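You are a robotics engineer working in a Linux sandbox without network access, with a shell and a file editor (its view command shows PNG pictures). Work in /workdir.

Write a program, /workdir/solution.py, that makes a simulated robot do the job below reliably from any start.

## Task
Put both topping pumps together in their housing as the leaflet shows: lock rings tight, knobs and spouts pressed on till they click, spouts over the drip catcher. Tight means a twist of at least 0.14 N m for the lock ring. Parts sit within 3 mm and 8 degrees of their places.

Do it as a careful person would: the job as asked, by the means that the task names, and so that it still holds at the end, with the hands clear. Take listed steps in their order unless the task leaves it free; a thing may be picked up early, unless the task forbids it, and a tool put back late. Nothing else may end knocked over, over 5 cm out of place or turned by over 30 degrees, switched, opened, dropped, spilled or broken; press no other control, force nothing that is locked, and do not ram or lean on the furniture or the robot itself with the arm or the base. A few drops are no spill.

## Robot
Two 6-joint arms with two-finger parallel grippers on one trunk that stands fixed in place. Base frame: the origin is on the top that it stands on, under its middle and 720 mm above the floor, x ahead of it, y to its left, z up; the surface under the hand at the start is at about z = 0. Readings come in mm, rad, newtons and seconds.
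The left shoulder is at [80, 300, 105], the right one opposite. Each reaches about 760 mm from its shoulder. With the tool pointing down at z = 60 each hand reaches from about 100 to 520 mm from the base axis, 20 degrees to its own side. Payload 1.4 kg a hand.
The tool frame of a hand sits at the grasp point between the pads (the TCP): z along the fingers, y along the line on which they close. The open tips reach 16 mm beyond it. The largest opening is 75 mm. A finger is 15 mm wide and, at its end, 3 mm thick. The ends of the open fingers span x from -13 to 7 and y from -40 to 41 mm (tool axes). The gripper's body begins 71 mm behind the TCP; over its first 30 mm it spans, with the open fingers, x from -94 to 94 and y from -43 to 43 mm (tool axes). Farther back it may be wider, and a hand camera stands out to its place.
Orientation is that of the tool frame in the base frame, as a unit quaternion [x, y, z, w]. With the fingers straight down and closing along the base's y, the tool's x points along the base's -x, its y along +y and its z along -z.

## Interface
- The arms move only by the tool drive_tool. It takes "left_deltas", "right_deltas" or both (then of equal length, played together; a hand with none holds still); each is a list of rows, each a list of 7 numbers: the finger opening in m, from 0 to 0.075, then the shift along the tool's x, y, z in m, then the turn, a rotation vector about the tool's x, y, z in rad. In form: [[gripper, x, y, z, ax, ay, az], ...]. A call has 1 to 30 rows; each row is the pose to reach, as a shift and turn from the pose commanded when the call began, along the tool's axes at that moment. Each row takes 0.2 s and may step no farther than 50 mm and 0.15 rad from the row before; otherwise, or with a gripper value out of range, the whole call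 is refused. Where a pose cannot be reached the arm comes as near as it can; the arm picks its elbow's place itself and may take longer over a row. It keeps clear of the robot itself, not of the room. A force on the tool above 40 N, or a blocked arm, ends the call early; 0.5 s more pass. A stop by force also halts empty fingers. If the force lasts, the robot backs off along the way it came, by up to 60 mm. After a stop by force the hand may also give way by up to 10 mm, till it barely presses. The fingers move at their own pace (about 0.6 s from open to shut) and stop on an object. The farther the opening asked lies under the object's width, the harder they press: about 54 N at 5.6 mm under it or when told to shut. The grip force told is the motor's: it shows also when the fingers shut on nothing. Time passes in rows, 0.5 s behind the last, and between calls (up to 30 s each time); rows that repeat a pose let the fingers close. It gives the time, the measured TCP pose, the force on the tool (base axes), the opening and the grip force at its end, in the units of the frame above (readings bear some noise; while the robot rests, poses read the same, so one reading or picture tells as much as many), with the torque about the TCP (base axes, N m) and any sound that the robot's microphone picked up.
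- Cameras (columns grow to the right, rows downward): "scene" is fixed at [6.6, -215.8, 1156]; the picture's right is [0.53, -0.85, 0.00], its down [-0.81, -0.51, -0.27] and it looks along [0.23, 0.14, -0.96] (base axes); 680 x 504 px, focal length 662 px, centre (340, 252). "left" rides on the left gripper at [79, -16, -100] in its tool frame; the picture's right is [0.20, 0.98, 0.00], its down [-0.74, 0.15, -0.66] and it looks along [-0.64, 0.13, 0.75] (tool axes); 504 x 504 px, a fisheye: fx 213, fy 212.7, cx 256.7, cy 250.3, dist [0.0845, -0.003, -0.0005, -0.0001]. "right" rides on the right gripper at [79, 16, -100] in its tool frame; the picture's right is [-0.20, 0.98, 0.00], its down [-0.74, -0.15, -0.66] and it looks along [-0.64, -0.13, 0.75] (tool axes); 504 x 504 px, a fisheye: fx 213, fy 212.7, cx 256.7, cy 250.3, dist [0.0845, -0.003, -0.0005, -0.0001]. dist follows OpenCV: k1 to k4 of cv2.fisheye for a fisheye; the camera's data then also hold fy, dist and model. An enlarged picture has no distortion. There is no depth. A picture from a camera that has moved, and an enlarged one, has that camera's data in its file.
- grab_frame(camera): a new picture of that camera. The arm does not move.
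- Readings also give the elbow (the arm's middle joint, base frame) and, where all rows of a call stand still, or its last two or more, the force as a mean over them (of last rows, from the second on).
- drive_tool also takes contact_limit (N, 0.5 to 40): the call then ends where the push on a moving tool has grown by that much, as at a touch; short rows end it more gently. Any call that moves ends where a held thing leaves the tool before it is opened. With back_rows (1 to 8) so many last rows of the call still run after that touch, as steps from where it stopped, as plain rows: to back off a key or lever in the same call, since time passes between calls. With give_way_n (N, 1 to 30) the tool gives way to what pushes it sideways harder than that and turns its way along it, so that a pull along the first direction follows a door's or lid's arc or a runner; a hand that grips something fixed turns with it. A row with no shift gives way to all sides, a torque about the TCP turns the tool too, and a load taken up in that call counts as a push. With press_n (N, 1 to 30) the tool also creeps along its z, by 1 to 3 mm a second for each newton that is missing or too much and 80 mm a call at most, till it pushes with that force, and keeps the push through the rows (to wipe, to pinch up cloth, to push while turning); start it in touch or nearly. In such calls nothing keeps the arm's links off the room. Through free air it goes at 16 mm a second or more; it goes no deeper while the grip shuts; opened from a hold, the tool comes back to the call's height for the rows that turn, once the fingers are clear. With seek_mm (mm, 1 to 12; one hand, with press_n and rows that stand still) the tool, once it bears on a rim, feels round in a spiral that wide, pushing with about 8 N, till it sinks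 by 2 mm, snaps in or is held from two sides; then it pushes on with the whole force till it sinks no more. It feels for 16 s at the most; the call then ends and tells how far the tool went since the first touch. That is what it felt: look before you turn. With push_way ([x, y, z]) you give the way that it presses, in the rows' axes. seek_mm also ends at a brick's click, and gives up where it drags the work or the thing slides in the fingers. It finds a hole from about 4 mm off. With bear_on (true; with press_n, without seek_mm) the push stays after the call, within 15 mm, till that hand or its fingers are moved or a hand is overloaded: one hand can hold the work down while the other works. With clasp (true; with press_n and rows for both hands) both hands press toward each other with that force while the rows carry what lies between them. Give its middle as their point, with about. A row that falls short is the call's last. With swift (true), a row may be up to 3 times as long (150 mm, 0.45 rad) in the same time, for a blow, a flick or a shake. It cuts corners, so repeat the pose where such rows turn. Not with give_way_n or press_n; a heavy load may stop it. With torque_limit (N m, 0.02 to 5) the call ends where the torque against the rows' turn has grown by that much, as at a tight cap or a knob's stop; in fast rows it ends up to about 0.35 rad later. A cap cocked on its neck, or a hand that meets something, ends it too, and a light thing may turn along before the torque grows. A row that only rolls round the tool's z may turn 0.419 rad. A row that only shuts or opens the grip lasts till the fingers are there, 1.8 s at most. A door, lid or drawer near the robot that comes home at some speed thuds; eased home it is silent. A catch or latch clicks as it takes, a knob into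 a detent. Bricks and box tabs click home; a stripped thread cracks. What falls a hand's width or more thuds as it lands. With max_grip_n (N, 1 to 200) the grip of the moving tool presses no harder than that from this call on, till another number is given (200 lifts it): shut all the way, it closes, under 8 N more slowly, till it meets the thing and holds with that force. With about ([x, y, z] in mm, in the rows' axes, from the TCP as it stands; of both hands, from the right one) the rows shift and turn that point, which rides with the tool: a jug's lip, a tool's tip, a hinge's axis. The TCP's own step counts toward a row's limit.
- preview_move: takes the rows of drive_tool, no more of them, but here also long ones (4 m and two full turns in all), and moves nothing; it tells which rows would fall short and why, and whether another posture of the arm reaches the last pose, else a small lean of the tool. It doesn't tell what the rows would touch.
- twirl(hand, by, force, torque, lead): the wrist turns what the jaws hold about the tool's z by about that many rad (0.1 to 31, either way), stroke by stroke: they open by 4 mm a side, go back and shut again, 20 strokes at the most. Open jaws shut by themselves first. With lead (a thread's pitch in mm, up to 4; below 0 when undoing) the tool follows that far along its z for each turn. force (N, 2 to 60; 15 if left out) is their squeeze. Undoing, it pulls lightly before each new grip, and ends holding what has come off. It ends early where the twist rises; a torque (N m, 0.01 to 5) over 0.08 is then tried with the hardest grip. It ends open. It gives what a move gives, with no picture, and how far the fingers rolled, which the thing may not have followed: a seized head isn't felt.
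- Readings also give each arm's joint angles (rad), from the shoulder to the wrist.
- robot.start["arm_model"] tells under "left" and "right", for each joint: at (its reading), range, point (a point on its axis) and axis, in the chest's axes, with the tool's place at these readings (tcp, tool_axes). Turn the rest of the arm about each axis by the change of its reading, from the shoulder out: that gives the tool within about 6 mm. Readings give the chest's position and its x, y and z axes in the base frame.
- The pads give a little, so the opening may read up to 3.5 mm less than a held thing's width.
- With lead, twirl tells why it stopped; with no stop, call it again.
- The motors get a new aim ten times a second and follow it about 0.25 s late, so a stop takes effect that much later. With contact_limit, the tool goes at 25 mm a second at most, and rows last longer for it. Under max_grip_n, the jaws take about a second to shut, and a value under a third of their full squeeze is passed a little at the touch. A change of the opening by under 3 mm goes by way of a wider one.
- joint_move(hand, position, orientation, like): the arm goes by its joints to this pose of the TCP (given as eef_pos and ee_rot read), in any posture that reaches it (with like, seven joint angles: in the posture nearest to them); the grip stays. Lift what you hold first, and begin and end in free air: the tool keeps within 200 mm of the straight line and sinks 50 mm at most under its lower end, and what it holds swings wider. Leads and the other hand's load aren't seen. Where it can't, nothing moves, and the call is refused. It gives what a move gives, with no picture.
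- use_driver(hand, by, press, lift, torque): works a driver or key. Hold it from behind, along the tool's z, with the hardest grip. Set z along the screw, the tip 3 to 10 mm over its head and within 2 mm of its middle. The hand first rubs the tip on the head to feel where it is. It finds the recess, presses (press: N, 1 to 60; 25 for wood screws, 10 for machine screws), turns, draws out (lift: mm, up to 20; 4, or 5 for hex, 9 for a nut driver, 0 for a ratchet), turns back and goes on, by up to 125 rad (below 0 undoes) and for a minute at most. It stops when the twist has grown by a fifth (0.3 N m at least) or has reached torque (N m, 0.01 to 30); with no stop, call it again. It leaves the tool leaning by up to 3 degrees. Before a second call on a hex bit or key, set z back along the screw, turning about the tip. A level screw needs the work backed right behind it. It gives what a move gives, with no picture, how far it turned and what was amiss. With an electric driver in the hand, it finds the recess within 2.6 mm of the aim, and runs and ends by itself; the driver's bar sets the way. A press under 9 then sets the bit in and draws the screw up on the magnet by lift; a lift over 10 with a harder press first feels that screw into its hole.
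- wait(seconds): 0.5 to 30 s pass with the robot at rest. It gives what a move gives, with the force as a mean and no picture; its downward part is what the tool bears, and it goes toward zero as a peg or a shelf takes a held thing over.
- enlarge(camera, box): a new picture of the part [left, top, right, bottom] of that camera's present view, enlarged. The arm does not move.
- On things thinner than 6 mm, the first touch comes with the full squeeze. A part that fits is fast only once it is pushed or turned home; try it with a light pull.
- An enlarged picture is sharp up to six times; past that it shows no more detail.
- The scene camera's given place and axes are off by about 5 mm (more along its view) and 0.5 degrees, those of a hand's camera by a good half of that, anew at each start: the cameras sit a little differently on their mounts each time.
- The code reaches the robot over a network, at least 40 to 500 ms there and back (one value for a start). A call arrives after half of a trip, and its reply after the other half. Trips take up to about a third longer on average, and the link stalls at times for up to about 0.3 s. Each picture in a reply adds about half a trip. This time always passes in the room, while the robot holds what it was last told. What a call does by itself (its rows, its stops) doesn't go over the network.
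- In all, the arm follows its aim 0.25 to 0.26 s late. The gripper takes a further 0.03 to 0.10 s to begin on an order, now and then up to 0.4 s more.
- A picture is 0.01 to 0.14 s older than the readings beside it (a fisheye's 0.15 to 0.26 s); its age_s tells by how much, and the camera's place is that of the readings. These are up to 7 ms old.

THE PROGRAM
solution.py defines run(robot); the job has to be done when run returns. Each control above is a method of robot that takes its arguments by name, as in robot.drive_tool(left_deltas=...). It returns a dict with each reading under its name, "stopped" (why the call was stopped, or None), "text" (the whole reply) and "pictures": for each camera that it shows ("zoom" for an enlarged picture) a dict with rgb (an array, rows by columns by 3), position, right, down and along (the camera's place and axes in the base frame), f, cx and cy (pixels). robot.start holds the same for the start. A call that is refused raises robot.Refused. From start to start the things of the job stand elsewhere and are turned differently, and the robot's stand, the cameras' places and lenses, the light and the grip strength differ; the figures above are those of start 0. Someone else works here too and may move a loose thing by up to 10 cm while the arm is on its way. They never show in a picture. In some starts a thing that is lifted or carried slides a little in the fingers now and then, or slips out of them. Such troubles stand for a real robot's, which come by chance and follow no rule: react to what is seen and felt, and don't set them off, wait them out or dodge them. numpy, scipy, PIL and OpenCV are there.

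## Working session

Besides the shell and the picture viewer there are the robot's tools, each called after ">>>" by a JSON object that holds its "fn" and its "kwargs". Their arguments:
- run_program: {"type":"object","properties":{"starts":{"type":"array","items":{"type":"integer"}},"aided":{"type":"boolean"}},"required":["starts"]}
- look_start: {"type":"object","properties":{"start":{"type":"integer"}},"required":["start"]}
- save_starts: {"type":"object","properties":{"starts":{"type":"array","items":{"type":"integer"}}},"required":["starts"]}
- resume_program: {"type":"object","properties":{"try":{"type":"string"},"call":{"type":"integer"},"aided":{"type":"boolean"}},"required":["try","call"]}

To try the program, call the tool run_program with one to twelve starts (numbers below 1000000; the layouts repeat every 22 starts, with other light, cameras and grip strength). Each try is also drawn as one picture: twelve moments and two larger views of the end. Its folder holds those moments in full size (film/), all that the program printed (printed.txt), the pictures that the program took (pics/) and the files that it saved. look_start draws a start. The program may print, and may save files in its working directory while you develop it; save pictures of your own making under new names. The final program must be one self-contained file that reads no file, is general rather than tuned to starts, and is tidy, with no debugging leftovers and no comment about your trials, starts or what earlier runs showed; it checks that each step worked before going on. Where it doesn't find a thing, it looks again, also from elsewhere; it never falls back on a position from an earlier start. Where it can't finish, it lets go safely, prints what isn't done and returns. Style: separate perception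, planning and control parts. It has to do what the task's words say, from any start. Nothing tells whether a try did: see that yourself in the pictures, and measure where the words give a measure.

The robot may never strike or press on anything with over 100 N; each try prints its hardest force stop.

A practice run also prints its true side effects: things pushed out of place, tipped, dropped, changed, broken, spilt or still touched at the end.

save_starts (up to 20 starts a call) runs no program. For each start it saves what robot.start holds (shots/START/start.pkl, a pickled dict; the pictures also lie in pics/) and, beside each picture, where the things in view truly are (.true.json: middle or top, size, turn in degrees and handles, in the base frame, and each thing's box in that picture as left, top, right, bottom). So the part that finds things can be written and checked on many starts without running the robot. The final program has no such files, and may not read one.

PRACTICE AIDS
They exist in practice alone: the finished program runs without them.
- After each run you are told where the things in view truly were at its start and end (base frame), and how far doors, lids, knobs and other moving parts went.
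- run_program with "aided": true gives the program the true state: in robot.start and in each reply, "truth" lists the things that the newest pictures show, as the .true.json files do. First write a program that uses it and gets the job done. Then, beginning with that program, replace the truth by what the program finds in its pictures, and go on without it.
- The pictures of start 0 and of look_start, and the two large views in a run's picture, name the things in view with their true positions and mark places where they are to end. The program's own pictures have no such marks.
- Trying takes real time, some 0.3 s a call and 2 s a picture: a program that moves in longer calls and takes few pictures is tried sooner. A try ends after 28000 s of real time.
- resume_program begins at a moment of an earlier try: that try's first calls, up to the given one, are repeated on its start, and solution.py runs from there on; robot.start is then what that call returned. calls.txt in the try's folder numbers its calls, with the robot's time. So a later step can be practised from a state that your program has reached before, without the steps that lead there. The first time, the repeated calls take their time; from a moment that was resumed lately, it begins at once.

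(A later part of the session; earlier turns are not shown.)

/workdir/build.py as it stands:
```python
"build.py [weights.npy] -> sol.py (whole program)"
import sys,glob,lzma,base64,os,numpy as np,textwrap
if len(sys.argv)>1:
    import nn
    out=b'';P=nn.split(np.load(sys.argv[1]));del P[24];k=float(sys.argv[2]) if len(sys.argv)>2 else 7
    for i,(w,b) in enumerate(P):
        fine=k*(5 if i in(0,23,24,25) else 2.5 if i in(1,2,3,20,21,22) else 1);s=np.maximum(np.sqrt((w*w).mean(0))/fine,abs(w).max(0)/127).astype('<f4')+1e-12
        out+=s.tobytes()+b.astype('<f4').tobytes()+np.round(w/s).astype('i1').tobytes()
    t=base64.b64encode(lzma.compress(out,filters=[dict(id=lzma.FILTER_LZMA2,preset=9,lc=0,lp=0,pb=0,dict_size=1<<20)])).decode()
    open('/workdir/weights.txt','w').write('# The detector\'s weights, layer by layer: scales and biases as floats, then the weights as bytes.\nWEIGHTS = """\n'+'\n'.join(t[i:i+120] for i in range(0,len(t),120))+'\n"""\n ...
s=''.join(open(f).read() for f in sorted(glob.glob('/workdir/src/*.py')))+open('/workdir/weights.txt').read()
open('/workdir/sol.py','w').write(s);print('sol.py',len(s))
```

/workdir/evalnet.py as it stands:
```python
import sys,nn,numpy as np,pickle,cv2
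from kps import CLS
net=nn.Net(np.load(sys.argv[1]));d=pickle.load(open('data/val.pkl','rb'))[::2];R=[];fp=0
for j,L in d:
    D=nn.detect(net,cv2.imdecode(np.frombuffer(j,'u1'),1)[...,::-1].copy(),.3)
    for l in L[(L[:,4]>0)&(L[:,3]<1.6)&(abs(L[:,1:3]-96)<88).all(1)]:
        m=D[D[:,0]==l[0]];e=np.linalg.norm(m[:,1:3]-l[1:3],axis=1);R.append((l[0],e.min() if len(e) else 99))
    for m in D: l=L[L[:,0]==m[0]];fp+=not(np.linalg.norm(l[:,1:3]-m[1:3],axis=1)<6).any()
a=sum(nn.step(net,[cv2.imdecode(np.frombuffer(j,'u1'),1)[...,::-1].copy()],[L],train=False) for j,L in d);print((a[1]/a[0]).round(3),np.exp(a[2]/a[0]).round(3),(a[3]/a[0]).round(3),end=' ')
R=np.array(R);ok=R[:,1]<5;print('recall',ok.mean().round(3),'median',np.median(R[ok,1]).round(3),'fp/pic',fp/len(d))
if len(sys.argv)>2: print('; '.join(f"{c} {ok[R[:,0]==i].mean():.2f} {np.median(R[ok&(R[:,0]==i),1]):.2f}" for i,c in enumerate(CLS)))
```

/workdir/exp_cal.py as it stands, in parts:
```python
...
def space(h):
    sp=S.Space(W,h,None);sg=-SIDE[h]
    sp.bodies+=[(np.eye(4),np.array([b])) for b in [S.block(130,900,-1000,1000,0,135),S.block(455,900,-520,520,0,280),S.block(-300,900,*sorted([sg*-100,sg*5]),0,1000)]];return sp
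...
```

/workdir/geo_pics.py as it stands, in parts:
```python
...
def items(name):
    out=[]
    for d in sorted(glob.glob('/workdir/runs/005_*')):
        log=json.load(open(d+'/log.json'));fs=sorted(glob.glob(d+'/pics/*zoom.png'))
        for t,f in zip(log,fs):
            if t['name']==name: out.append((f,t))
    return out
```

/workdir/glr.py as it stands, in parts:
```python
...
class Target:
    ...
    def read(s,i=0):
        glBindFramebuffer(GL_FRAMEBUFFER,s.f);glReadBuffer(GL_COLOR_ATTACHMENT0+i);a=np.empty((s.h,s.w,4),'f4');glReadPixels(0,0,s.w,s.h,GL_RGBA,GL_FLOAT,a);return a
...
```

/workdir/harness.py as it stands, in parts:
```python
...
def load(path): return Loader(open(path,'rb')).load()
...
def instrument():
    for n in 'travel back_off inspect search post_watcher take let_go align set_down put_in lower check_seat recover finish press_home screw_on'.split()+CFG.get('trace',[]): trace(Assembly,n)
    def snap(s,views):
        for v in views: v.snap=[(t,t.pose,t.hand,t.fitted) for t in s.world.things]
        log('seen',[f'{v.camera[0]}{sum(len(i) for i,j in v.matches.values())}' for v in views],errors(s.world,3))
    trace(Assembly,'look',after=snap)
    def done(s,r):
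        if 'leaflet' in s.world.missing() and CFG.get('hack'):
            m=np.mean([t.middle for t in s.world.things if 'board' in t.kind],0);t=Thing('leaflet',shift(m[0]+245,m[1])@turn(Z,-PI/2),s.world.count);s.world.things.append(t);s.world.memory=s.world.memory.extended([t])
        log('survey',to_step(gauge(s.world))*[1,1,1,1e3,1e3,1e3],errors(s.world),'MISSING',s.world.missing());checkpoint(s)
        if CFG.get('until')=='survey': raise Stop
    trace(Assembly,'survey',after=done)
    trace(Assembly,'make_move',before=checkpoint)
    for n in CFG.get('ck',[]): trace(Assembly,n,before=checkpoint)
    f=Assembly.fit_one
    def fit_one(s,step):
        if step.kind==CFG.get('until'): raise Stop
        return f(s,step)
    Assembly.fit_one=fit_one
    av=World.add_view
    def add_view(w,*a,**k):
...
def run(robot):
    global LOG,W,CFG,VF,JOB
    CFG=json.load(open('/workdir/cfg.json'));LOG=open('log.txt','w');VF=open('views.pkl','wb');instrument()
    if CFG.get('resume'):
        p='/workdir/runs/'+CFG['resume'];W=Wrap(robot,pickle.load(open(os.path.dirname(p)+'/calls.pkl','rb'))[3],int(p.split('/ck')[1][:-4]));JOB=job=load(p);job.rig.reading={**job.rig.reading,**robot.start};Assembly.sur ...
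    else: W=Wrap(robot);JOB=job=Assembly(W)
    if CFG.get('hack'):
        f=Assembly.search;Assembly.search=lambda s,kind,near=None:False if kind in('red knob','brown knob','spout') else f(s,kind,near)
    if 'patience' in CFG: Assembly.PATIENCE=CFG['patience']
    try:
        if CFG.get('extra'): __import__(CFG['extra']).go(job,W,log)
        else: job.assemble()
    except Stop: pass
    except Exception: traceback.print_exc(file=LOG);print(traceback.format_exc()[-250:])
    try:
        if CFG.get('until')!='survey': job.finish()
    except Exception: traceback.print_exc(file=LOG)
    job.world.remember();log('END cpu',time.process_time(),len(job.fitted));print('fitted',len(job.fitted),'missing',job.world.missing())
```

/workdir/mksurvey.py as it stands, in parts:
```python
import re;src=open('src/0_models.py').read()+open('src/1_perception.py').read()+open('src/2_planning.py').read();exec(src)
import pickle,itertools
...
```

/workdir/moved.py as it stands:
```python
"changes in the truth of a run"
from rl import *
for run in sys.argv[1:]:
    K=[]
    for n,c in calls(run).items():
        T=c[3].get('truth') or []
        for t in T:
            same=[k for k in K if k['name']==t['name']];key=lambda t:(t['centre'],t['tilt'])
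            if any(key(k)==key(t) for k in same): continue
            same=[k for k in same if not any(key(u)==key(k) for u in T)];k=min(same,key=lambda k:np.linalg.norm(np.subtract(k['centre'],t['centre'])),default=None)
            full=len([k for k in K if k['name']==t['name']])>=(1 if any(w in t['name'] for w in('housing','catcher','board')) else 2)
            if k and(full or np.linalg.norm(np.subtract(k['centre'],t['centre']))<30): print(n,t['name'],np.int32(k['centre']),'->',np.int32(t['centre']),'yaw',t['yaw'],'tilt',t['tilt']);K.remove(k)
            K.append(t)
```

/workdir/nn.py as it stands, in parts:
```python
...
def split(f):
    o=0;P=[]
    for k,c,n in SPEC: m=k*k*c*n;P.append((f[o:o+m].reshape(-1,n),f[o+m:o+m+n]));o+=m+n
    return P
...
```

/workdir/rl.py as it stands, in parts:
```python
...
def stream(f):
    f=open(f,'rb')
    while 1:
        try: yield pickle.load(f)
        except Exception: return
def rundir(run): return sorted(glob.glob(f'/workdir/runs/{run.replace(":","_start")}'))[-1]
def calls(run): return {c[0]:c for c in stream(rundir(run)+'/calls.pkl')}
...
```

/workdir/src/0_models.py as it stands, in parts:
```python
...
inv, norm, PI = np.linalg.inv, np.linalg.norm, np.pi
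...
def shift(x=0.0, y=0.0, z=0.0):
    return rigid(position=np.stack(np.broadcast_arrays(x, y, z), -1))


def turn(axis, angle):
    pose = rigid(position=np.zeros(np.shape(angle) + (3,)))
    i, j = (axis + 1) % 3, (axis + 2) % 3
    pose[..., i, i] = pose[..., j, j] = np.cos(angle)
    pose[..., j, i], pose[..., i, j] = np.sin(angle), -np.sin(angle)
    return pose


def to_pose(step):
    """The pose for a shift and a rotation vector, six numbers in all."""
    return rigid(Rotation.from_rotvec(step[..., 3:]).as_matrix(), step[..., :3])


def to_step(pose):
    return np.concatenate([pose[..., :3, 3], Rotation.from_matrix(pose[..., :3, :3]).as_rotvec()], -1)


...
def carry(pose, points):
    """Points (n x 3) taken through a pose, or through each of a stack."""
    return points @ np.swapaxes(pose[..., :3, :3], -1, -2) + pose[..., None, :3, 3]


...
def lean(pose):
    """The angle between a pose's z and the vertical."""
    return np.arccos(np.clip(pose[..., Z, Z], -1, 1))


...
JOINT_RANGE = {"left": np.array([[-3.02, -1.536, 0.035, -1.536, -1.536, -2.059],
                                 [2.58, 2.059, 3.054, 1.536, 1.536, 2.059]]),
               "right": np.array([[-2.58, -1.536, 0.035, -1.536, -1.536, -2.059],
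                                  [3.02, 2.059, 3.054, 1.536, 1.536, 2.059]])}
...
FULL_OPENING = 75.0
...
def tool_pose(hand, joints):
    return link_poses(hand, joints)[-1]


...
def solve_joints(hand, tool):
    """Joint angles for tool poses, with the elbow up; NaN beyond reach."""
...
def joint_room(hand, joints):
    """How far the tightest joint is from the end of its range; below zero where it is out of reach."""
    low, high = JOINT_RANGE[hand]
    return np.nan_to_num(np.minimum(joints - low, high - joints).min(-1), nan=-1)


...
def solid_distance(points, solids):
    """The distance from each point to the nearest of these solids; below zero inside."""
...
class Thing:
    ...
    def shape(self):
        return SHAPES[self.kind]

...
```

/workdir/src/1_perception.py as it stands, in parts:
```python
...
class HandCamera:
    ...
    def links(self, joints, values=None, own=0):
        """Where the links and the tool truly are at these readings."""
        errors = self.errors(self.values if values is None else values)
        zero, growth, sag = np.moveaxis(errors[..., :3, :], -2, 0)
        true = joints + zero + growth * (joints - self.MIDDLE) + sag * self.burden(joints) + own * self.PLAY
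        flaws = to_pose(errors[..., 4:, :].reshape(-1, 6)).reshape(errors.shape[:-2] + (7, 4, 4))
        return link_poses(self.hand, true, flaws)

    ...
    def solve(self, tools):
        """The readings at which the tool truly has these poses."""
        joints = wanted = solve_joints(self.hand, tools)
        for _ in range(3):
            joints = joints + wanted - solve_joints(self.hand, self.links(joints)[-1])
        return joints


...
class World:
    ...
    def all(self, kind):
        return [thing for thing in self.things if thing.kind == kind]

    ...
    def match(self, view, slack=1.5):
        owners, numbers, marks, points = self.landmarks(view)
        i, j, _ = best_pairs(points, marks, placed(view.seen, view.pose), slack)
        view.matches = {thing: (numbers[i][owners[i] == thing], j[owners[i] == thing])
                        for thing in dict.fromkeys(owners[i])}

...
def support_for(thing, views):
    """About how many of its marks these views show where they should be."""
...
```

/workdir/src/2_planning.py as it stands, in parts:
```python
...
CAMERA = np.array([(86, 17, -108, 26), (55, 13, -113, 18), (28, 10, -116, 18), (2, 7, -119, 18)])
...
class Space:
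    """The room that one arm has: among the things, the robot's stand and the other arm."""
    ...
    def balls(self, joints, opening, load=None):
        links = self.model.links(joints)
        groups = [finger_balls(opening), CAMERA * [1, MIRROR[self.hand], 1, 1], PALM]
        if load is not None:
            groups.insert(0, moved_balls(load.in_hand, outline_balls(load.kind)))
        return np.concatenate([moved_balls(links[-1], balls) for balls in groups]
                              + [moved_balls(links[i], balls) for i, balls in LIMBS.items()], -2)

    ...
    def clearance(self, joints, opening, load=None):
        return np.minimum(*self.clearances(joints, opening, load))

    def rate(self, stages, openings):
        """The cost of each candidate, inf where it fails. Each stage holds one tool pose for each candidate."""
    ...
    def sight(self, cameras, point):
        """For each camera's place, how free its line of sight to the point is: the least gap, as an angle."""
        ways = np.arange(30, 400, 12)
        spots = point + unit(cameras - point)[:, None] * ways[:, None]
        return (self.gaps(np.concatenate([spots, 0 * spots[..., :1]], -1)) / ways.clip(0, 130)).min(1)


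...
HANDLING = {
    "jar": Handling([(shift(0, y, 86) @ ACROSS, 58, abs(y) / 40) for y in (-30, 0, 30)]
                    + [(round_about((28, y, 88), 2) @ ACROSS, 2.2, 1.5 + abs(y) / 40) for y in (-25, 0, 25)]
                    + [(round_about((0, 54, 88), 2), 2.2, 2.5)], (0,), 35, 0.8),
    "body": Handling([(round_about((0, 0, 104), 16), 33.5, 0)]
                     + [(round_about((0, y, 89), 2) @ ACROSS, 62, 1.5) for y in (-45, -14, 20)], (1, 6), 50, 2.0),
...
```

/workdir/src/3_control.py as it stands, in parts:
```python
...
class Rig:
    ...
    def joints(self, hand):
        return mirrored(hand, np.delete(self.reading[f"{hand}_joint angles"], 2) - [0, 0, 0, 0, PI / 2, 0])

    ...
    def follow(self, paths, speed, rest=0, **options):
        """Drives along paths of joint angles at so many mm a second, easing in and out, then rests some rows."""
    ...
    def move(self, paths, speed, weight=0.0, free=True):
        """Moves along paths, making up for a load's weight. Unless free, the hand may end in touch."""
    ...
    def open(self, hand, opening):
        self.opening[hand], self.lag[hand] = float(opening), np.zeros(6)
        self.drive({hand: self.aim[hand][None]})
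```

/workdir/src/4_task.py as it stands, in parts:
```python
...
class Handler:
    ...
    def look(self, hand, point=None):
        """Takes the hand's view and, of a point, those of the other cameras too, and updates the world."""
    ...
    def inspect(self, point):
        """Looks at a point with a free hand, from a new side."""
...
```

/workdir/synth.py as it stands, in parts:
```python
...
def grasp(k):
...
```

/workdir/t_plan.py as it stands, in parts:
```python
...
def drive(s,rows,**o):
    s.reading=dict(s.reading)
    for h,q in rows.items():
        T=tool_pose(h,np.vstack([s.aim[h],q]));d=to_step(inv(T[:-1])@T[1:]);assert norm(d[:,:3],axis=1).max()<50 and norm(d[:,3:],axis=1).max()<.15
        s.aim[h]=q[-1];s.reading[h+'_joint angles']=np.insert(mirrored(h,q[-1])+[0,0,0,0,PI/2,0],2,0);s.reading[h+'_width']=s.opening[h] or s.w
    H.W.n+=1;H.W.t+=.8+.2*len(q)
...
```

View /tmp/m.png

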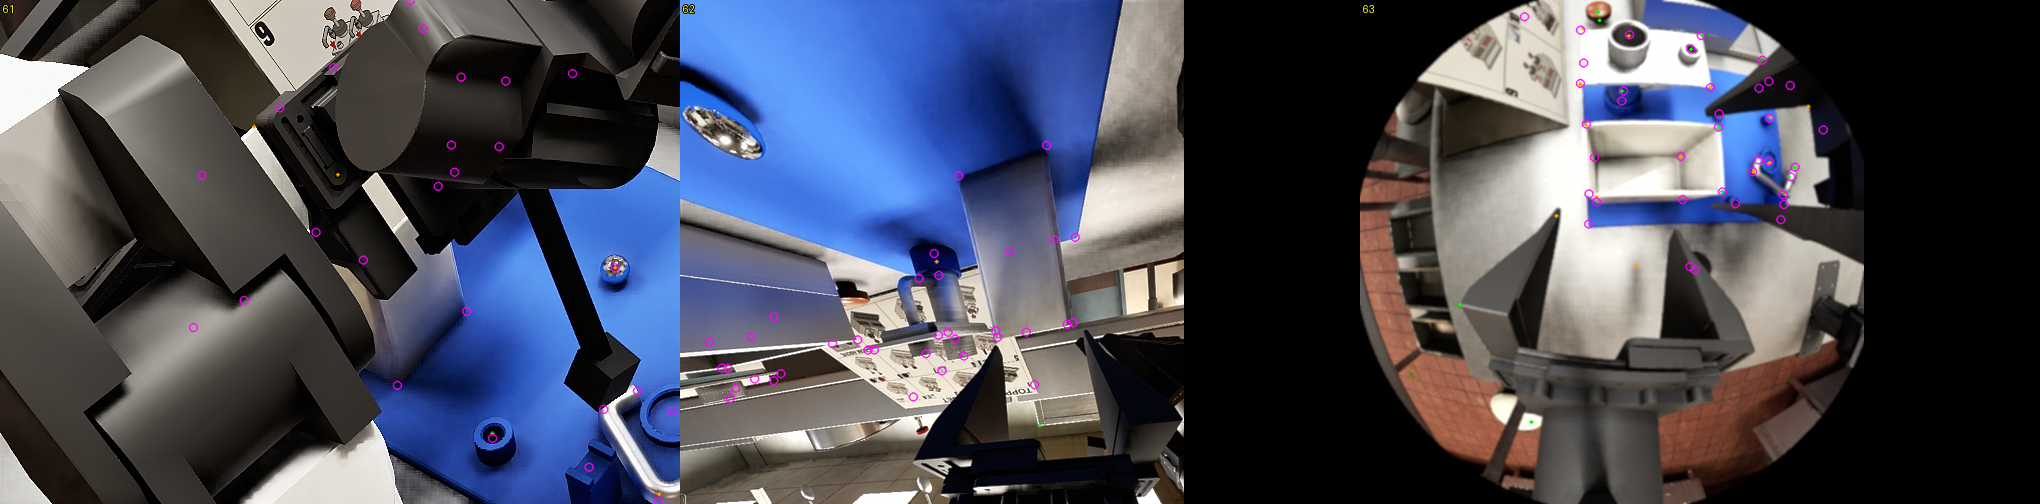

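```bash
cd /workdir; cat > t_path.py <<'E'
"t_path.py RUN CALL: clearance along the commanded rows"
from rl import *;import harness as H;from sol import *
run=sys.argv[1];n=int(sys.argv[2]);C=calls(run)
class F: start=C[min(C)][3]
H.W=F;job=H.load(max([f for f in glob.glob(rundir(run)+'/ck*') if int(f.split('ck')[-1][:-4])<n],key=lambda f:int(f.split('ck')[-1][:-4])))
prev=[c for k,c in C.items() if k<n and c[1] in('drive_tool','start')][-1];job.rig.reading=prev[3]
V=[v for v in stream(rundir(run)+'/views.pkl') if v['call']<n]
things=[Thing(k,p) for k,p,h,f in max(V,key=lambda v:v['call'])['things'] if not h] if V else job.world.things
for h in HANDS:
    if h+'_deltas' in C[n][2]:
        R=np.array(C[n][2][h+'_deltas']);q0=job.rig.joints(h);Q=np.vstack([q0,solve_joints(h,tool_pose(h,q0)@to_pose(R[:,1:]*[1e3,1e3,1e3,1,1,1]))]);S=Space(job.world,h);B=S.balls(Q,R[0,0]*1e3)
        for q,b in zip(Q,B):
            g=np.array([solid_distance(carry(inv(t.pose),b[:,:3]),t.shape.solids)-b[:,3] for t in things]);i,j=np.unravel_index(g.argmin(),g.shape)
            if g.min()<35: print(np.round(q,2).tolist(),tool_pose(h,q)[:3,3],things[i].kind,round(g.min(),1),'ball',j,'r',b[j,3])
E
python3 t_path.py 012:6 65
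```

```text
[1.14, 0.39, 1.58, 0.51, 0.93, 0.83] [359.1  79.9 134.1] jar 8.1 ball 22 r 2.5
[1.09, 0.38, 1.57, 0.52, 0.91, 0.82] [374.5  66.  138.9] jar 11.9 ball 1 r 2.5
[1.0, 0.36, 1.55, 0.55, 0.88, 0.79] [403.3  36.2 148.5] body 11.2 ball 22 r 2.5
[0.91, 0.34, 1.53, 0.59, 0.85, 0.76] [429.1   3.8 158.3] body 16.5 ball 22 r 2.5
[0.72, 0.3, 1.49, 0.65, 0.78, 0.7] [470.6 -67.7 178. ] body 31.2 ball 42 r 26.0
```

```bash
cd /workdir; cat > ed.py <<'E'
def ed(f,*pairs):
    f={'m':'src/0_models.py','v':'src/1_perception.py','p':'src/2_planning.py','c':'src/3_control.py','t':'src/4_task.py'}.get(f,f);f='/workdir/'+f;s=open(f).read()
    for a,b in zip(pairs[::2],pairs[1::2]):
        if '…' in a:
            x,y=a.split('…');assert s.count(x)==1,(s.count(x),x);i=s.index(x);j=s.index(y,i+len(x));s=s[:i]+b+s[j:]   # keeps y
        else: assert s.count(a)==1,(s.count(a),a);s=s.replace(a,b)
    open(f,'w').write(s)
E
python3 - <<'E'
from ed import ed
ed('p','''        cost[hopeful] = self.rate(stages, openings) + 0.8 * (PI - lean(tools)) ** 2
''','''        low_camera = (1 - tools[:, Z, :3] @ (CAMERA[0, :3] * [1, 0, 1]) / 75).clip(0)
        cost[hopeful] = self.rate(stages, openings) + 0.8 * (PI - lean(tools)) ** 2 + 1.5 * low_camera
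''',
'''    def path(self, start…    def sight(''','''    def path(self, start, goal, opening, load, random):
        """Joint angles to pass from start to goal, by a wide berth if there is one; or None."""
        ends = np.array([start, goal])
        end_gaps, tools = self.clearance(ends, opening, load), self.model.links(ends)[-1]
        retreats = np.vstack([self.model.solve(shift(z=up) @ tools @ shift(z=-back))
                              for up, back in ((0, 40), (40, 0), (30, 30), (0, 90), (90, 0), (70, 70))])

        def clear(i, j):
            reach = self.balls(np.linspace(nodes[i], nodes[j], 5), opening, load)
            length = norm(np.diff(reach, axis=0), axis=-1).sum(0).max()
            t = np.linspace(0, 1, int(length / 14) + 3)
            needed = np.full(len(t), berth)
            for node, way in ((i, t), (j, 1 - t)):
                if node < 2:
                    needed = np.minimum(needed, min(end_gaps[node] - 1.5, 0.8 * end_gaps[node]) + flare * length * way)
            return (self.clearance(nodes[i] + np.outer(t, nodes[j] - nodes[i]), opening, load) > needed).all()

        for count, spread, berth, flare in ((60, 0.25, 25, 0.25), (150, 0.5, 20, 0.15), (300, 0.9, 14, 0.04)):
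            t = random.uniform(-0.3, 1.3, (count, 1)).clip(0, 1)
            vias = start + t * (goal - start) + random.normal(0, spread, (count, 6)) * random.random((count, 1))
            vias[:, 1] -= random.uniform(0, 2 * spread, count)
            vias = np.vstack([retreats, vias]).clip(*(JOINT_RANGE[self.hand] + [[0.06], [-0.06]]))
            vias = vias[self.at_ease(vias) & (abs(solve_joints(self.hand, tool_pose(self.hand, vias)) - vias).max(1) < 1e-3)]
            nodes = np.vstack([ends, vias[self.clearance(vias, opening, load) > berth]])
            order = shortest_way(norm((nodes[:, None] - nodes) * [1.3, 1.3, 1.1, 1, 1, 1], axis=-1) + 0.15, clear, 2 * count)
            if order:
                return nodes[order]
        return None

    def at_ease(self, joints):
        return (joint_room(self.hand, joints) > 0.05) & (joints[:, 2] > 0.5) & (abs(joints[:, 4]) < 1.2)

    def viewpoints(self, point, distances, random, count=8000):
        """Joint angles from which the hand's camera sees a point past the fingers, and the camera's places."""
        ways = (turn(Z, random.uniform(-PI, PI, count)) @ turn(Y, PI - np.arccos(random.uniform(0.2, 1, count)))
                @ turn(Z, random.uniform(-PI, PI, count)))
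        cameras = (shift(*point) @ ways @ shift(z=-random.uniform(*distances, count))
                   @ turn(Y, random.uniform(-0.5, 0.5, count)) @ turn(X, -random.uniform(0.3, 0.65, count)))
        cameras = cameras[self.at_ease(solve_joints(self.hand, cameras @ inv(self.model.mount)))][:400]
        joints = self.model.solve(cameras @ inv(self.model.mount))
        good = self.at_ease(joints)
        good[good] = self.clearance(joints[good], FULL_OPENING) > 28
        return joints[good], cameras[good, :3, 3]

''',
'''class Space:
''','''def shortest_way(lengths, clear, checks):
    """The nodes on a short way from node 0 to node 1, or None. An edge is checked only when a best way uses it."""
    parents, queue = {}, [(0.0, 0.0, 0, 0)]
    while queue and checks and 1 not in parents:
        _, so_far, node, parent = heapq.heappop(queue)
        if node in parents:
            continue
        checks -= 1
        if node == 0 or clear(parent, node):
            parents[node] = parent
            for after in set(range(len(lengths))) - set(parents):
                way = so_far + lengths[node, after]
                heapq.heappush(queue, (way + 1.5 * lengths[after, 1] - 9 * (after == 1), way, after, node))
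    if 1 not in parents:
        return None
    order = [1]
    while order[0]:
        order.insert(0, parents[order[0]])
    return order


class Space:
''')
ed('c','''    def follow(self…    def move(''','''    def follow(self, paths, speed, rest=0, **options):
        """Drives along paths of joint angles at so many mm a second on each leg, then rests for some rows."""
        timed = {}
        for hand, path in paths.items():
            fine = divided(np.vstack([self.aim[hand], path]), 10)
            tools = tool_pose(hand, fine)
            steps = to_step(inv(tools[:-1]) @ tools[1:])
            lengths = np.maximum(norm(steps[:, :3], axis=1), 340 * norm(steps[:, 3:], axis=1))
            timed[hand] = fine, np.r_[0, np.cumsum(lengths.reshape(-1, 10) / np.reshape(speed, (-1, 1)) + 1e-9)]
        count = int(max(times[-1] for _, times in timed.values()) / 0.2) + 2
        share = np.r_[np.arange(0.5, count - 1), count - 1, [count - 1] * rest] / (count - 1)
        return self.drive({hand: np.array([np.interp(share * times[-1], times, angles) for angles in fine.T]).T
                           for hand, (fine, times) in timed.items()}, **options)

''')
ed('m','''def levelling(''','''def divided(path, parts):
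    """A path with each leg cut into so many parts."""
    return np.vstack([np.linspace(a, b, parts, endpoint=False) for a, b in zip(path, path[1:])] + [path[-1]])


def levelling(''')
ed('t','''        path = space.path(start…        return path is not None''','''        opening = load.width if load else self.rig.opening[hand]
        path = space.path(start, goal, opening, load, self.random)
        if path is not None:
            path = divided(path, 12)[1:]
            speeds = np.interp(space.clearance(path, opening, load), [15, space.FAR], [100, 200 if load else 240])
            self.rig.move({hand: path}, speeds, HANDLING[load.kind].weight if load else 0.0)
''',
'''        if abs(goal - start).max() < 0.01:''','''        if abs(goal - start).max() < 0.02:''',
'''        views = self.look(hand)
        if support_for(part, views) < 0.4:
            views = self.inspect(part.middle)
            if support_for(part, views) < 0.4:
''','''        if all(support_for(part, self.look(hand, point)) < 0.4 for point in (None, part.middle)):
            part.failed_grasps.append(move.grasp["pose"])
            if support_for(part, self.inspect(part.middle)) < 0.4:
''')
E
python3 build.py; for i in 3 6 9 10; do python3 t_plan.py 012_start$i | tail -1; done; grep -c "travel [a-z]* \[ *-*1.5 *0. *1. *1.4" /tmp/plan_012*; cat train3.log
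```

```text
sol.py 489013
012_start3 cpu 13 t 497 jar 59, body 63, ball 55, spring 52, plunger 49, ring 69, brown knob 21, red knob 29, spout FAIL(1), catcher 69
012_start6 cpu 28 t 478 jar 59, body 62, ball 52, spring 46, plunger 58, ring 76, brown knob 30, red knob FAIL(0), spout FAIL(2), catcher 45
012_start9 cpu 23 t 547 jar 59, body 76, ball 55, spring 54, plunger 63, ring 73, brown knob 25, red knob 24, spout FAIL(2), catcher 36
012_start10 cpu 23 t 542 jar 61, body 67, ball 59, spring 56, plunger 53, ring 83, brown knob 59, red knob 29, spout FAIL(2), catcher 34
/tmp/plan_012_start10.txt:0
/tmp/plan_012_start3.txt:1
/tmp/plan_012_start6.txt:2
/tmp/plan_012_start9.txt:0
300s it 1088 heat 2.720 err 1.283 scale 0.189 aux 2.067 gn 176.4 w 164
```

```bash
cd /workdir; sleep 225; OPENBLAS_NUM_THREADS=1 python3 evalnet.py ema.npy;  python3 build.py ema.npy; sed -i 's/print(traceback.format_exc()\[-250:\])/print(traceback.format_exc().splitlines()[-1])/' harness.py
```

```text
2.446 1.093 0.152 recall 0.539 median 0.97 fp/pic 1.436
sol.py 487775
```

>>> {"fn": "run_program", "kwargs": {"starts": [3,6,9,10], "aided": true}}

```text
start 3: the program ran to its end; ended at 343 s after 233 calls; force stops 0; side effects: none; picture: runs/013_start3/film.png
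truly, at the start (base frame, mm): pump housing middle [253.0, -175.0, 41.0], turned -90.0 degrees; drip catcher middle [185.0, -627.0, 10.0], turned -44.0 degrees; pump jar middle [316.0, 143.0, 58.0], turned 94.0 degrees; pump body middle [363.0, 22.0, 65.0], turned -90.0 degrees; valve ball middle [311.0, 241.0, 8.0], turned 100.0 degrees; return spring middle [115.0, -58.0, 35.0], turned 83.0 degrees; plunger middle [396.0, -157.0, 42.0], turned -41.0 degrees; pump jar middle [363.0, -472.0, 58.0], turned -90.0 degrees; pump body middle [363.0, -372.0, 65.0], turned -90.0 degrees; valve ball middle [375.0, -558.0, 8.0], turned 83.0 degrees; return spring middle [403.0, -619.0, 35.0], turned 121.0 degrees; plunger middle [250.0, -365.0, 50.0], turned -146.0 degrees; lock ring middle [403.0, -62.0, 13.0], turned -19.0 degrees; pump knob middle [213.0, -38.0, 21.0], turned 10.0 degrees; spout middle [161.0, 179.0, 11.0], turned -53.0 degrees; lock ring middle [-13.0, -153.0, 9.0], turned 86.0 degrees
truly, at the end (base frame, mm): pump housing middle [253.0, -175.0, 41.0], turned -90.0 degrees; drip catcher middle [185.0, -627.0, 10.0], turned -44.0 degrees; pump jar middle [287.0, -122.0, 62.0], turned 90.0 degrees; pump body middle [287.0, -123.0, 83.0], turned -89.0 degrees; return spring middle [115.0, -58.0, 35.0], turned 83.0 degrees; plunger middle [396.0, -157.0, 42.0], turned -41.0 degrees; pump jar middle [287.0, -226.0, 62.0], turned -90.0 degrees; pump body middle [287.0, -226.0, 83.0], turned -89.0 degrees; return spring middle [403.0, -619.0, 35.0], turned 121.0 degrees; plunger middle [250.0, -365.0, 50.0], turned -146.0 degrees; lock ring middle [403.0, -62.0, 13.0], turned -19.0 degrees; pump knob middle [213.0, -38.0, 21.0], turned 10.0 degrees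; spout middle [161.0, 179.0, 11.0], turned -53.0 degrees; lock ring middle [-13.0, -153.0, 9.0], turned 86.0 degrees; pump knob middle [58.0, -461.0, 13.0], turned -163.0 degrees; spout middle [445.0, -444.0, 11.0], turned 0.0 degrees
body: it didn't go in
body: it didn't go in
spring: the spring doesn't lie as planned
spring: the spring doesn't lie as planned
spring: the spring doesn't lie as planned
sol.Setback: the spring couldn't be put in its place
fitted 6 missing []

start 6: the program ran to its end; ended at 294 s after 206 calls; force stops 0; side effects: none; picture: runs/013_start6/film.png
truly, at the start (base frame, mm): pump housing middle [303.0, -225.0, 41.0], turned -90.0 degrees; drip catcher middle [222.0, -738.0, 10.0], turned 30.0 degrees; pump jar middle [413.0, 72.0, 58.0], turned -90.0 degrees; pump body middle [413.0, -28.0, 65.0], turned -90.0 degrees; valve ball middle [304.0, -13.0, 16.0], turned 41.0 degrees; return spring middle [145.0, -102.0, 35.0], turned 8.0 degrees; plunger middle [93.0, -27.0, 42.0], turned 109.0 degrees; pump jar middle [474.0, -551.0, 58.0], turned 59.0 degrees; pump body middle [413.0, -422.0, 65.0], turned -90.0 degrees; valve ball middle [341.0, -557.0, 16.0], turned 106.0 degrees; return spring middle [350.0, -617.0, 35.0], turned 159.0 degrees; plunger middle [145.0, -381.0, 42.0], turned -177.0 degrees; lock ring middle [347.0, 189.0, 9.0], turned 47.0 degrees; pump knob middle [454.0, -178.0, 13.0], turned 31.0 degrees; spout middle [221.0, 59.0, 14.0], turned 55.0 degrees; lock ring middle [259.0, -459.0, 17.0], turned 128.0 degrees
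truly, at the end (base frame, mm): pump housing middle [303.0, -225.0, 41.0], turned -90.0 degrees; drip catcher middle [222.0, -738.0, 10.0], turned 30.0 degrees; pump jar middle [336.0, -173.0, 62.0], turned -90.0 degrees; pump body middle [336.0, -173.0, 83.0], turned -90.0 degrees; valve ball middle [352.0, -173.0, 36.0], turned -76.0 degrees; return spring middle [145.0, -102.0, 35.0], turned 8.0 degrees; plunger middle [93.0, -27.0, 42.0], turned 109.0 degrees; pump jar middle [336.0, -276.0, 62.0], turned 90.0 degrees; pump body middle [337.0, -276.0, 83.0], turned -89.0 degrees; return spring middle [350.0, -617.0, 35.0], turned 159.0 degrees; plunger middle [145.0, -381.0, 42.0], turned -177.0 degrees; lock ring middle [347.0, 189.0, 9.0], turned 47.0 degrees; pump knob middle [454.0, -178.0, 13.0], turned 31.0 degrees; spout middle [221.0, 59.0, 14.0], turned 52.0 degrees; lock ring middle [259.0, -459.0, 17.0], turned 128.0 degrees; pump knob middle [379.0, -498.0, 21.0], turned -88.0 degrees
body: it didn't go in
spring: the spring doesn't lie as planned
spring: the spring doesn't lie as planned
spring: the spring doesn't lie as planned
sol.Setback: the spring couldn't be put in its place
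fitted 6 missing ['red knob']

start 9: the program ran to its end; ended at 293 s after 201 calls; force stops 0; side effects: none; picture: runs/013_start9/film.png
truly, at the start (base frame, mm): pump housing middle [303.0, -225.0, 41.0], turned -90.0 degrees; drip catcher middle [278.0, -652.0, 10.0], turned -175.0 degrees; pump jar middle [413.0, 72.0, 58.0], turned -90.0 degrees; pump body middle [346.0, 190.0, 57.0], turned -81.0 degrees; valve ball middle [442.0, -130.0, 8.0], turned -124.0 degrees; return spring middle [243.0, 82.0, 43.0], turned 0.0 degrees; plunger middle [465.0, 204.0, 42.0], turned -16.0 degrees; pump jar middle [413.0, -522.0, 58.0], turned -90.0 degrees; pump body middle [373.0, -413.0, 65.0], turned 11.0 degrees; valve ball middle [158.0, -378.0, 8.0], turned 162.0 degrees; return spring middle [18.0, -465.0, 35.0], turned 177.0 degrees; plunger middle [485.0, -619.0, 42.0], turned 166.0 degrees; lock ring middle [384.0, -12.0, 17.0], turned 71.0 degrees; pump knob middle [532.0, 108.0, 13.0], turned 9.0 degrees; spout middle [133.0, -75.0, 8.0], turned 168.0 degrees; lock ring middle [59.0, -125.0, 9.0], turned -128.0 degrees
truly, at the end (base frame, mm): pump housing middle [303.0, -225.0, 41.0], turned -90.0 degrees; drip catcher middle [278.0, -652.0, 10.0], turned -175.0 degrees; pump jar middle [336.0, -173.0, 62.0], turned -90.0 degrees; pump body middle [336.0, -173.0, 83.0], turned -90.0 degrees; valve ball middle [353.0, -276.0, 36.0], turned 140.0 degrees; return spring middle [243.0, 82.0, 43.0], turned 0.0 degrees; plunger middle [465.0, 204.0, 42.0], turned -16.0 degrees; pump jar middle [337.0, -276.0, 62.0], turned -90.0 degrees; pump body middle [337.0, -276.0, 83.0], turned -90.0 degrees; return spring middle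 [18.0, -465.0, 35.0], turned 177.0 degrees; plunger middle [485.0, -619.0, 42.0], turned 166.0 degrees; lock ring middle [384.0, -12.0, 17.0], turned 71.0 degrees; pump knob middle [532.0, 108.0, 13.0], turned 9.0 degrees; spout middle [133.0, -75.0, 8.0], turned 168.0 degrees; lock ring middle [59.0, -125.0, 9.0], turned -128.0 degrees; pump knob middle [272.0, -414.0, 21.0], turned 0.0 degrees
spring: the spring doesn't lie as planned
spring: the spring doesn't lie as planned
spring: the spring doesn't lie as planned
sol.Setback: the spring couldn't be put in its place
fitted 6 missing []

start 10: the program ran to its end; ended at 486 s after 318 calls; force stops 0; side effects: none; picture: runs/013_start10/film.png
truly, at the start (base frame, mm): pump housing middle [322.0, 75.0, 41.0], turned -90.0 degrees; drip catcher middle [324.0, -409.0, 10.0], turned -29.0 degrees; pump jar middle [450.0, 396.0, 58.0], turned -144.0 degrees; pump body middle [421.0, 264.0, 65.0], turned -91.0 degrees; valve ball middle [307.0, 473.0, 8.0], turned 95.0 degrees; return spring middle [305.0, 267.0, 43.0], turned -110.0 degrees; plunger middle [224.0, 466.0, 42.0], turned -30.0 degrees; pump jar middle [522.0, -277.0, 55.0], turned 49.0 degrees; pump body middle [334.0, -129.0, 65.0], turned -155.0 degrees; valve ball middle [189.0, -80.0, 8.0], turned 101.0 degrees; return spring middle [87.0, -55.0, 35.0], turned -27.0 degrees; plunger middle [479.0, -59.0, 42.0], turned -4.0 degrees; lock ring middle [152.0, 426.0, 9.0], turned 153.0 degrees; pump knob middle [158.0, 284.0, 13.0], turned -153.0 degrees; spout middle [280.0, 379.0, 16.0], turned -33.0 degrees; lock ring middle [145.0, 98.0, 9.0], turned 60.0 degrees
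truly, at the end (base frame, mm): pump housing middle [322.0, 75.0, 41.0], turned -90.0 degrees; drip catcher middle [324.0, -409.0, 10.0], turned -29.0 degrees; pump jar middle [355.0, 127.0, 62.0], turned -89.0 degrees; pump body middle [354.0, 128.0, 83.0], turned -89.0 degrees; plunger middle [224.0, 466.0, 42.0], turned -30.0 degrees; pump jar middle [355.0, 23.0, 62.0], turned -90.0 degrees; pump body middle [354.0, 22.0, 83.0], turned -90.0 degrees; plunger middle [479.0, -59.0, 42.0], turned -4.0 degrees; lock ring middle [152.0, 426.0, 9.0], turned 153.0 degrees; pump knob middle [158.0, 284.0, 13.0], turned -153.0 degrees; spout middle [280.0, 379.0, 16.0], turned -33.0 degrees; lock ring middle [145.0, 98.0, 9.0], turned 60.0 degrees; spout middle [436.0, -192.0, 16.0], turned -72.0 degrees
jar: it didn't go in
jar: it didn't go in
body: it didn't go in
plunger: the plunger doesn't lie as planned
plunger: the plunger doesn't lie as planned
plunger: the plunger doesn't lie as planned
sol.Setback: the plunger couldn't be put in its place
fitted 8 missing []
```

```bash
cd /workdir; cat > lg.py <<'E'
"lg.py RUN FROM TO [kinds]: condensed log"
import sys,re;from rl import rundir
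a,b=int(sys.argv[2]),int(sys.argv[3]);kinds=sys.argv[4:];cur=''
for l in open(rundir(sys.argv[1])+'/log.txt'):
    m=re.match(r'\s*(\d+)\s+([\d.]+)(.*)',l)
    if not m:
        if a<=n<=b and not re.match(r'\s*[~^]+$',l): print(l.rstrip()[:150])
        continue
    n=int(m[1]);t=m[3].strip()
    if t.startswith('make_move'): cur=t[10:].split(' _')[0]
    if not a<=n<=b or t.startswith(('look','travel','post_w','back_off','make_move','recover')): continue
    if t.startswith('seen'):
        h,r=t.split(']',1);t=h.replace("'",'').replace(',','')+'] '+'; '.join(x.strip() for x in r.split(';') if '*' in x or any(k in x for k in kinds+[cur]))
    if t.startswith(('take','put_in','align','check_seat','set_down','press_home','screw_on')): t=re.sub('<.*>','',t)
    if t.startswith('.') and 'T' not in kinds: t=re.sub(r' T \[.*?\]','',t)
    print(n,re.sub(r'\[ ','[',re.sub(' +',' ',t)))
E
python3 lg.py 013:3 37 140 | head -120
```

```text
37 survey [0.5 -3.3 0. 0. 0. 3. ] housing [0.6 0.6 0. ] 0/0; left board @[288. 68. 22.] 0; right board @[289. -422. 22.] 0; leaflet @[544. -164. 138.] 0; jar [0.1 3.2 -0. ] 0/0; jar [1.5 -1.5 0.2] 0/0; body [0.6 -0.4 -0.2] 0/0; body [0.3 2.1 -0.2] 0/0; ball [-0.7 5. -1.1] 0/0; ball [0.3 -1.9 -0.3] 0/0; spring [-2.7 2.1 -0.1] 0/0; spring [-0.1 -2.1 -0.1] 0/0; plunger @[252. -368. 50.] 0; plunger [0.8 0.6 0.1] 0/0; ring [-2.4 0.3 0. ] 0/0; ring [1.9 0.8 -4. ] 0/11; brown knob [-1. 1.6 -7.2] 0/0; red knob [-1.9 -1.6 -0.4] 0/0; spout [-2.3 2.5 -2.2] 96/98; spout [2.4 1.5 -2.2] 96/98; catcher [-0.5 -1.1 -0.7] 0/0 MISSING []
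37 plan <jar right from [366. -476. 58.] to [287. -229. 11.] w2.2 g[28. 0. 88.] gz[-0. -0.6 -0.8] tilt 38/38> 0.2s
38 . l 22 [431.7 -102.7 260.2] F [-0.9 0.8 -1.3] w 75.0
38 take 
39 . r 10 [331.6 -443.3 134. ] F [-0.5 0.1 0.3] w 13.6
40 seen [r15] jar [-0.1 3.2 0. ] 0/0
41 . r 6 [366.2 -442.3 92.9] F [0.5 -0.5 1. ] w 13.6
42 seen [r7] jar [0.1 3.3 0. ] 0/0
43 . r 1 {'max_grip_n': 35} [366.4 -441.6 92. ] F [-0.2 0.1 0.7] w 2.6
44 . r 6 [364.4 -440. 131.8] F [0.6 0.1 -1.7] w 2.6
44 put_in jar 1
45 . r 17 [289. -199.6 179.7] F [0.1 -0.6 0. ] w 2.6
45 align 82.0 _
48 seen [s11 l5 r17] *jar [0.6 0.9 0.8] 1/1
49 . r 3 [289.9 -201.8 176. ] F [-0.4 -0.3 -2.2] w 2.6
52 seen [s9 l6 r12] *jar [0.6 -0.1 0. ] 0/1
52 lower right [289.8 -202.3 180.3] [289.8 -202.3 96.3]
53 . r 13 [290.3 -202. 96.8] F [-2.2 -0.1 2.6] w 2.6
53 let_go jar
54 . r 2 [290.3 -202.4 96.9] F [-1.2 -0.1 -0.8] w 2.6
55 . r 1 [290.4 -202. 96.7] F [-0.1 -0.5 0.5] w 13.6
56 . r 6 [257.7 -202. 137.1] F [0. -0.9 -0.4] w 13.6
56 check_seat jar 
59 seen [s12 l11 r15] 
59 plan <jar right from [316. 143. 58.] to [287. -125. 11.] w2.2 g[28. 0. 88.] gz[0. 0.6 -0.8] tilt 38/38> 0.1s
60 . l 16 [100. 85.6 290.4] F [-0.3 1.3 1.3] w 75.0
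60 take 
61 . r 11 [292.2 108.9 142.8] F [0.3 -2.2 -0.4] w 13.6
62 seen [r10] 
63 . r 6 [321. 112.6 101.5] F [-2. -4.7 -0.2] w 13.6
64 seen [r6] 
65 . r 3 [322. 112.2 99.5] F [0.8 0.1 0.8] w 13.6
66 seen [r8] 
67 . r 1 {'max_grip_n': 35} [322.6 112.3 99.6] F [0.3 1.4 1.2] w 2.5
68 . r 6 [322.3 109.7 145.1] F [-0.2 -1.8 -2.7] w 2.5
68 put_in jar -1
69 . r 17 [289.8 -154.1 178.9] F [-0.2 1. -1. ] w 2.5
69 align 82.0 _
72 seen [s10 l14 r15] *jar [0.6 1.2 0. ] 1/1
72 lower right [285.9 -152.9 180.9] [285.9 -152.9 96.9]
73 . r 13 [286.8 -153.9 98.3] F [0.1 0.2 2.3] w 2.5
73 let_go jar
74 . r 2 [286.4 -154. 98.3] F [0.7 0.4 -0.4] w 2.5
75 . r 1 [286.3 -154.3 98.3] F [0. -0.3 -0.7] w 13.5
76 . r 6 [253.2 -155.1 139.6] F [0.3 -0.6 -0.1] w 13.5
76 check_seat jar 
79 seen [s15 l18 r19] 
79 plan <body right from [365. 21. 64.] to [303. -125. 23.] w33.5 g[2.1 -2.1 109.2] gz[-0.4 0.4 -0.9] tilt 30/30> 0.4s
79 take 
80 . r 9 [360. -3.7 167.5] F [0. 0.1 1.2] w 44.4
81 seen [r14] 
82 . r 6 [379.1 16.8 119. ] F [0.2 -0.8 1.7] w 44.4
83 seen [r9] 
84 . r 3 [379.3 17.1 117.4] F [-0.6 -0.5 -0.5] w 44.4
85 seen [r9] 
86 . r 1 {'max_grip_n': 50} [380.4 17.1 117.5] F [0.5 0.5 0.7] w 32.2
87 . r 6 [379.3 14.3 158.6] F [-0.8 -1.4 -3.9] w 32.2
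87 put_in body -1
88 . r 9 [301.6 -128.4 237.1] F [-0.6 0.2 -2.5] w 32.2
88 align 108.0 _
91 seen [s10 l17 r21] *body [-0.3 0.2 2.2] 1/1
92 . r 3 [303. -130.2 236.4] F [1.1 0.4 -1.3] w 32.2
95 seen [s9 l18 r18] *body [-0.4 0.3 2. ] 1/0
95 lower right [301.6 -128.3 240. ] [301.6 -128.3 150. ]
96 . r 14 [302.6 -129.6 148. ] F [0.2 0.3 -3.3] w 32.2
96 align 18.0 _
99 seen [s6 l14 r14] *body [-0.2 0.3 0.3] 0/1
100 . r 3 [302.5 -129.7 148.1] F [0.7 0.8 -3.2] w 32.2
103 seen [s6 l15 r14] *body [-0.7 -0.7 -0.5] 0/1
104 . r 3 [302.6 -128.7 148. ] F [-0.3 0.4 -2.8] w 32.2
107 seen [s6 l14 r15] *body [-0.7 -0.8 -0.3] 1/1
107 lower right [300.8 -128.7 150.3] [300.8 -128.7 130.3]
108 . r 5 [302.3 -129.2 134. ] F [1.5 0.7 1.8] w 32.2
109 . r 10 [302. -128.3 134.3] F [-1.2 -1.2 0.3] w 32.2
110 . r 16 [303.8 -128.1 134.3] F [0.2 -0.5 1.7] w 32.2
111 . r 4 [301.8 -129.5 148.4] F [-0.3 -0.4 -3.6] w 32.2
111 SETBACK it didn't go in
111 plan <body right from [287. -126. 98.] to [302. -125. 23.] w32.2 g[2.8 -2.1 109.1] gz[-0.4 0.4 -0.9] tilt 31/32> 0.1s
111 put_in body -1
112 . r 7 [301.6 -130.7 237.9] F [-1.1 -1.4 -5.6] w 32.2
112 align 108.0 _
115 seen [s10 l17 r21] *body [-0.7 0.2 1.3] 1/1
115 lower right [301. -127.6 240.3] [301. -127.6 150.3]
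116 . r 14 [302.7 -127.7 149. ] F [1.1 0.5 -2.4] w 32.2
116 align 18.0 _
119 seen [s6 l14 r16] *body [-0.1 -0.1 -0.1] 1/1
119 lower right [300.5 -127.7 150.4] [300.5 -127.7 130.4]
120 . r 6 [303.9 -127.2 134. ] F [0.2 -0.1 0.4] w 32.2
121 . r 10 [302.9 -127.3 133.9] F [-0.7 0.2 0. ] w 32.2
122 . r 16 [303.9 -126.7 133.9] F [0.9 -0.5 -0.6] w 32.2
123 . r 4 [303. -127.6 148.1] F [-0.7 -1. -5.1] w 32.2
123 SETBACK it didn't go in
123 plan <body right from [287. -125. 99.] to [302. -125. 23.] w32.2 g[2. -2.5 109. ] gz[-0.4 0.4 -0.9] tilt 32/32> 0.1s
123 put_in body -1
124 . r 7 [302.3 -128.4 237.5] F [-0.4 -0.3 -3.3] w 32.2
124 align 108.0 _
127 seen [s10 l17 r20] *body [0.1 0.4 1.7] 1/1
127 lower right [301.1 -127.8 240.1] [301.1 -127.8 150.1]
128 . r 14 [303.1 -127.9 148.9] F [1.1 -0.2 -2.1] w 32.2
128 align 18.0 _
131 seen [s6 l14 r16] *body [0.6 0.2 0.3] 0/0
131 lower right [301.7 -127.9 150.8] [301.7 -127.9 130.8]
132 . r 5 [303.4 -127.7 133.6] F [0.6 0.4 0.2] w 32.2
133 . r 10 [302.6 -127.5 133.9] F [0.2 0. 0.4] w 32.2
134 . r 16 [303.8 -127.3 133.6] F [1.5 -0.1 -1.8] w 32.2
134 let_go body
135 . r 2 [304.2 -128.2 133.6] F [0.1 0.6 0.5] w 32.2
136 . r 1 [304.1 -127.9 133.6] F [-0.6 0.1 -0.2] w 43.1
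137 . r 6 [284.9 -149.3 176.7] F [-0.3 0.3 -0.8] w 43.1
137 check_seat body 
140 seen [s10 l16 r27] 
140 plan <body right from [364. -375. 64.] to [304. -230. 23.] w33.5 g[1.1 -2.8 109.2] gz[-0.2 0.5 -0.9] tilt 30/30> 0.1s
140 take 
```

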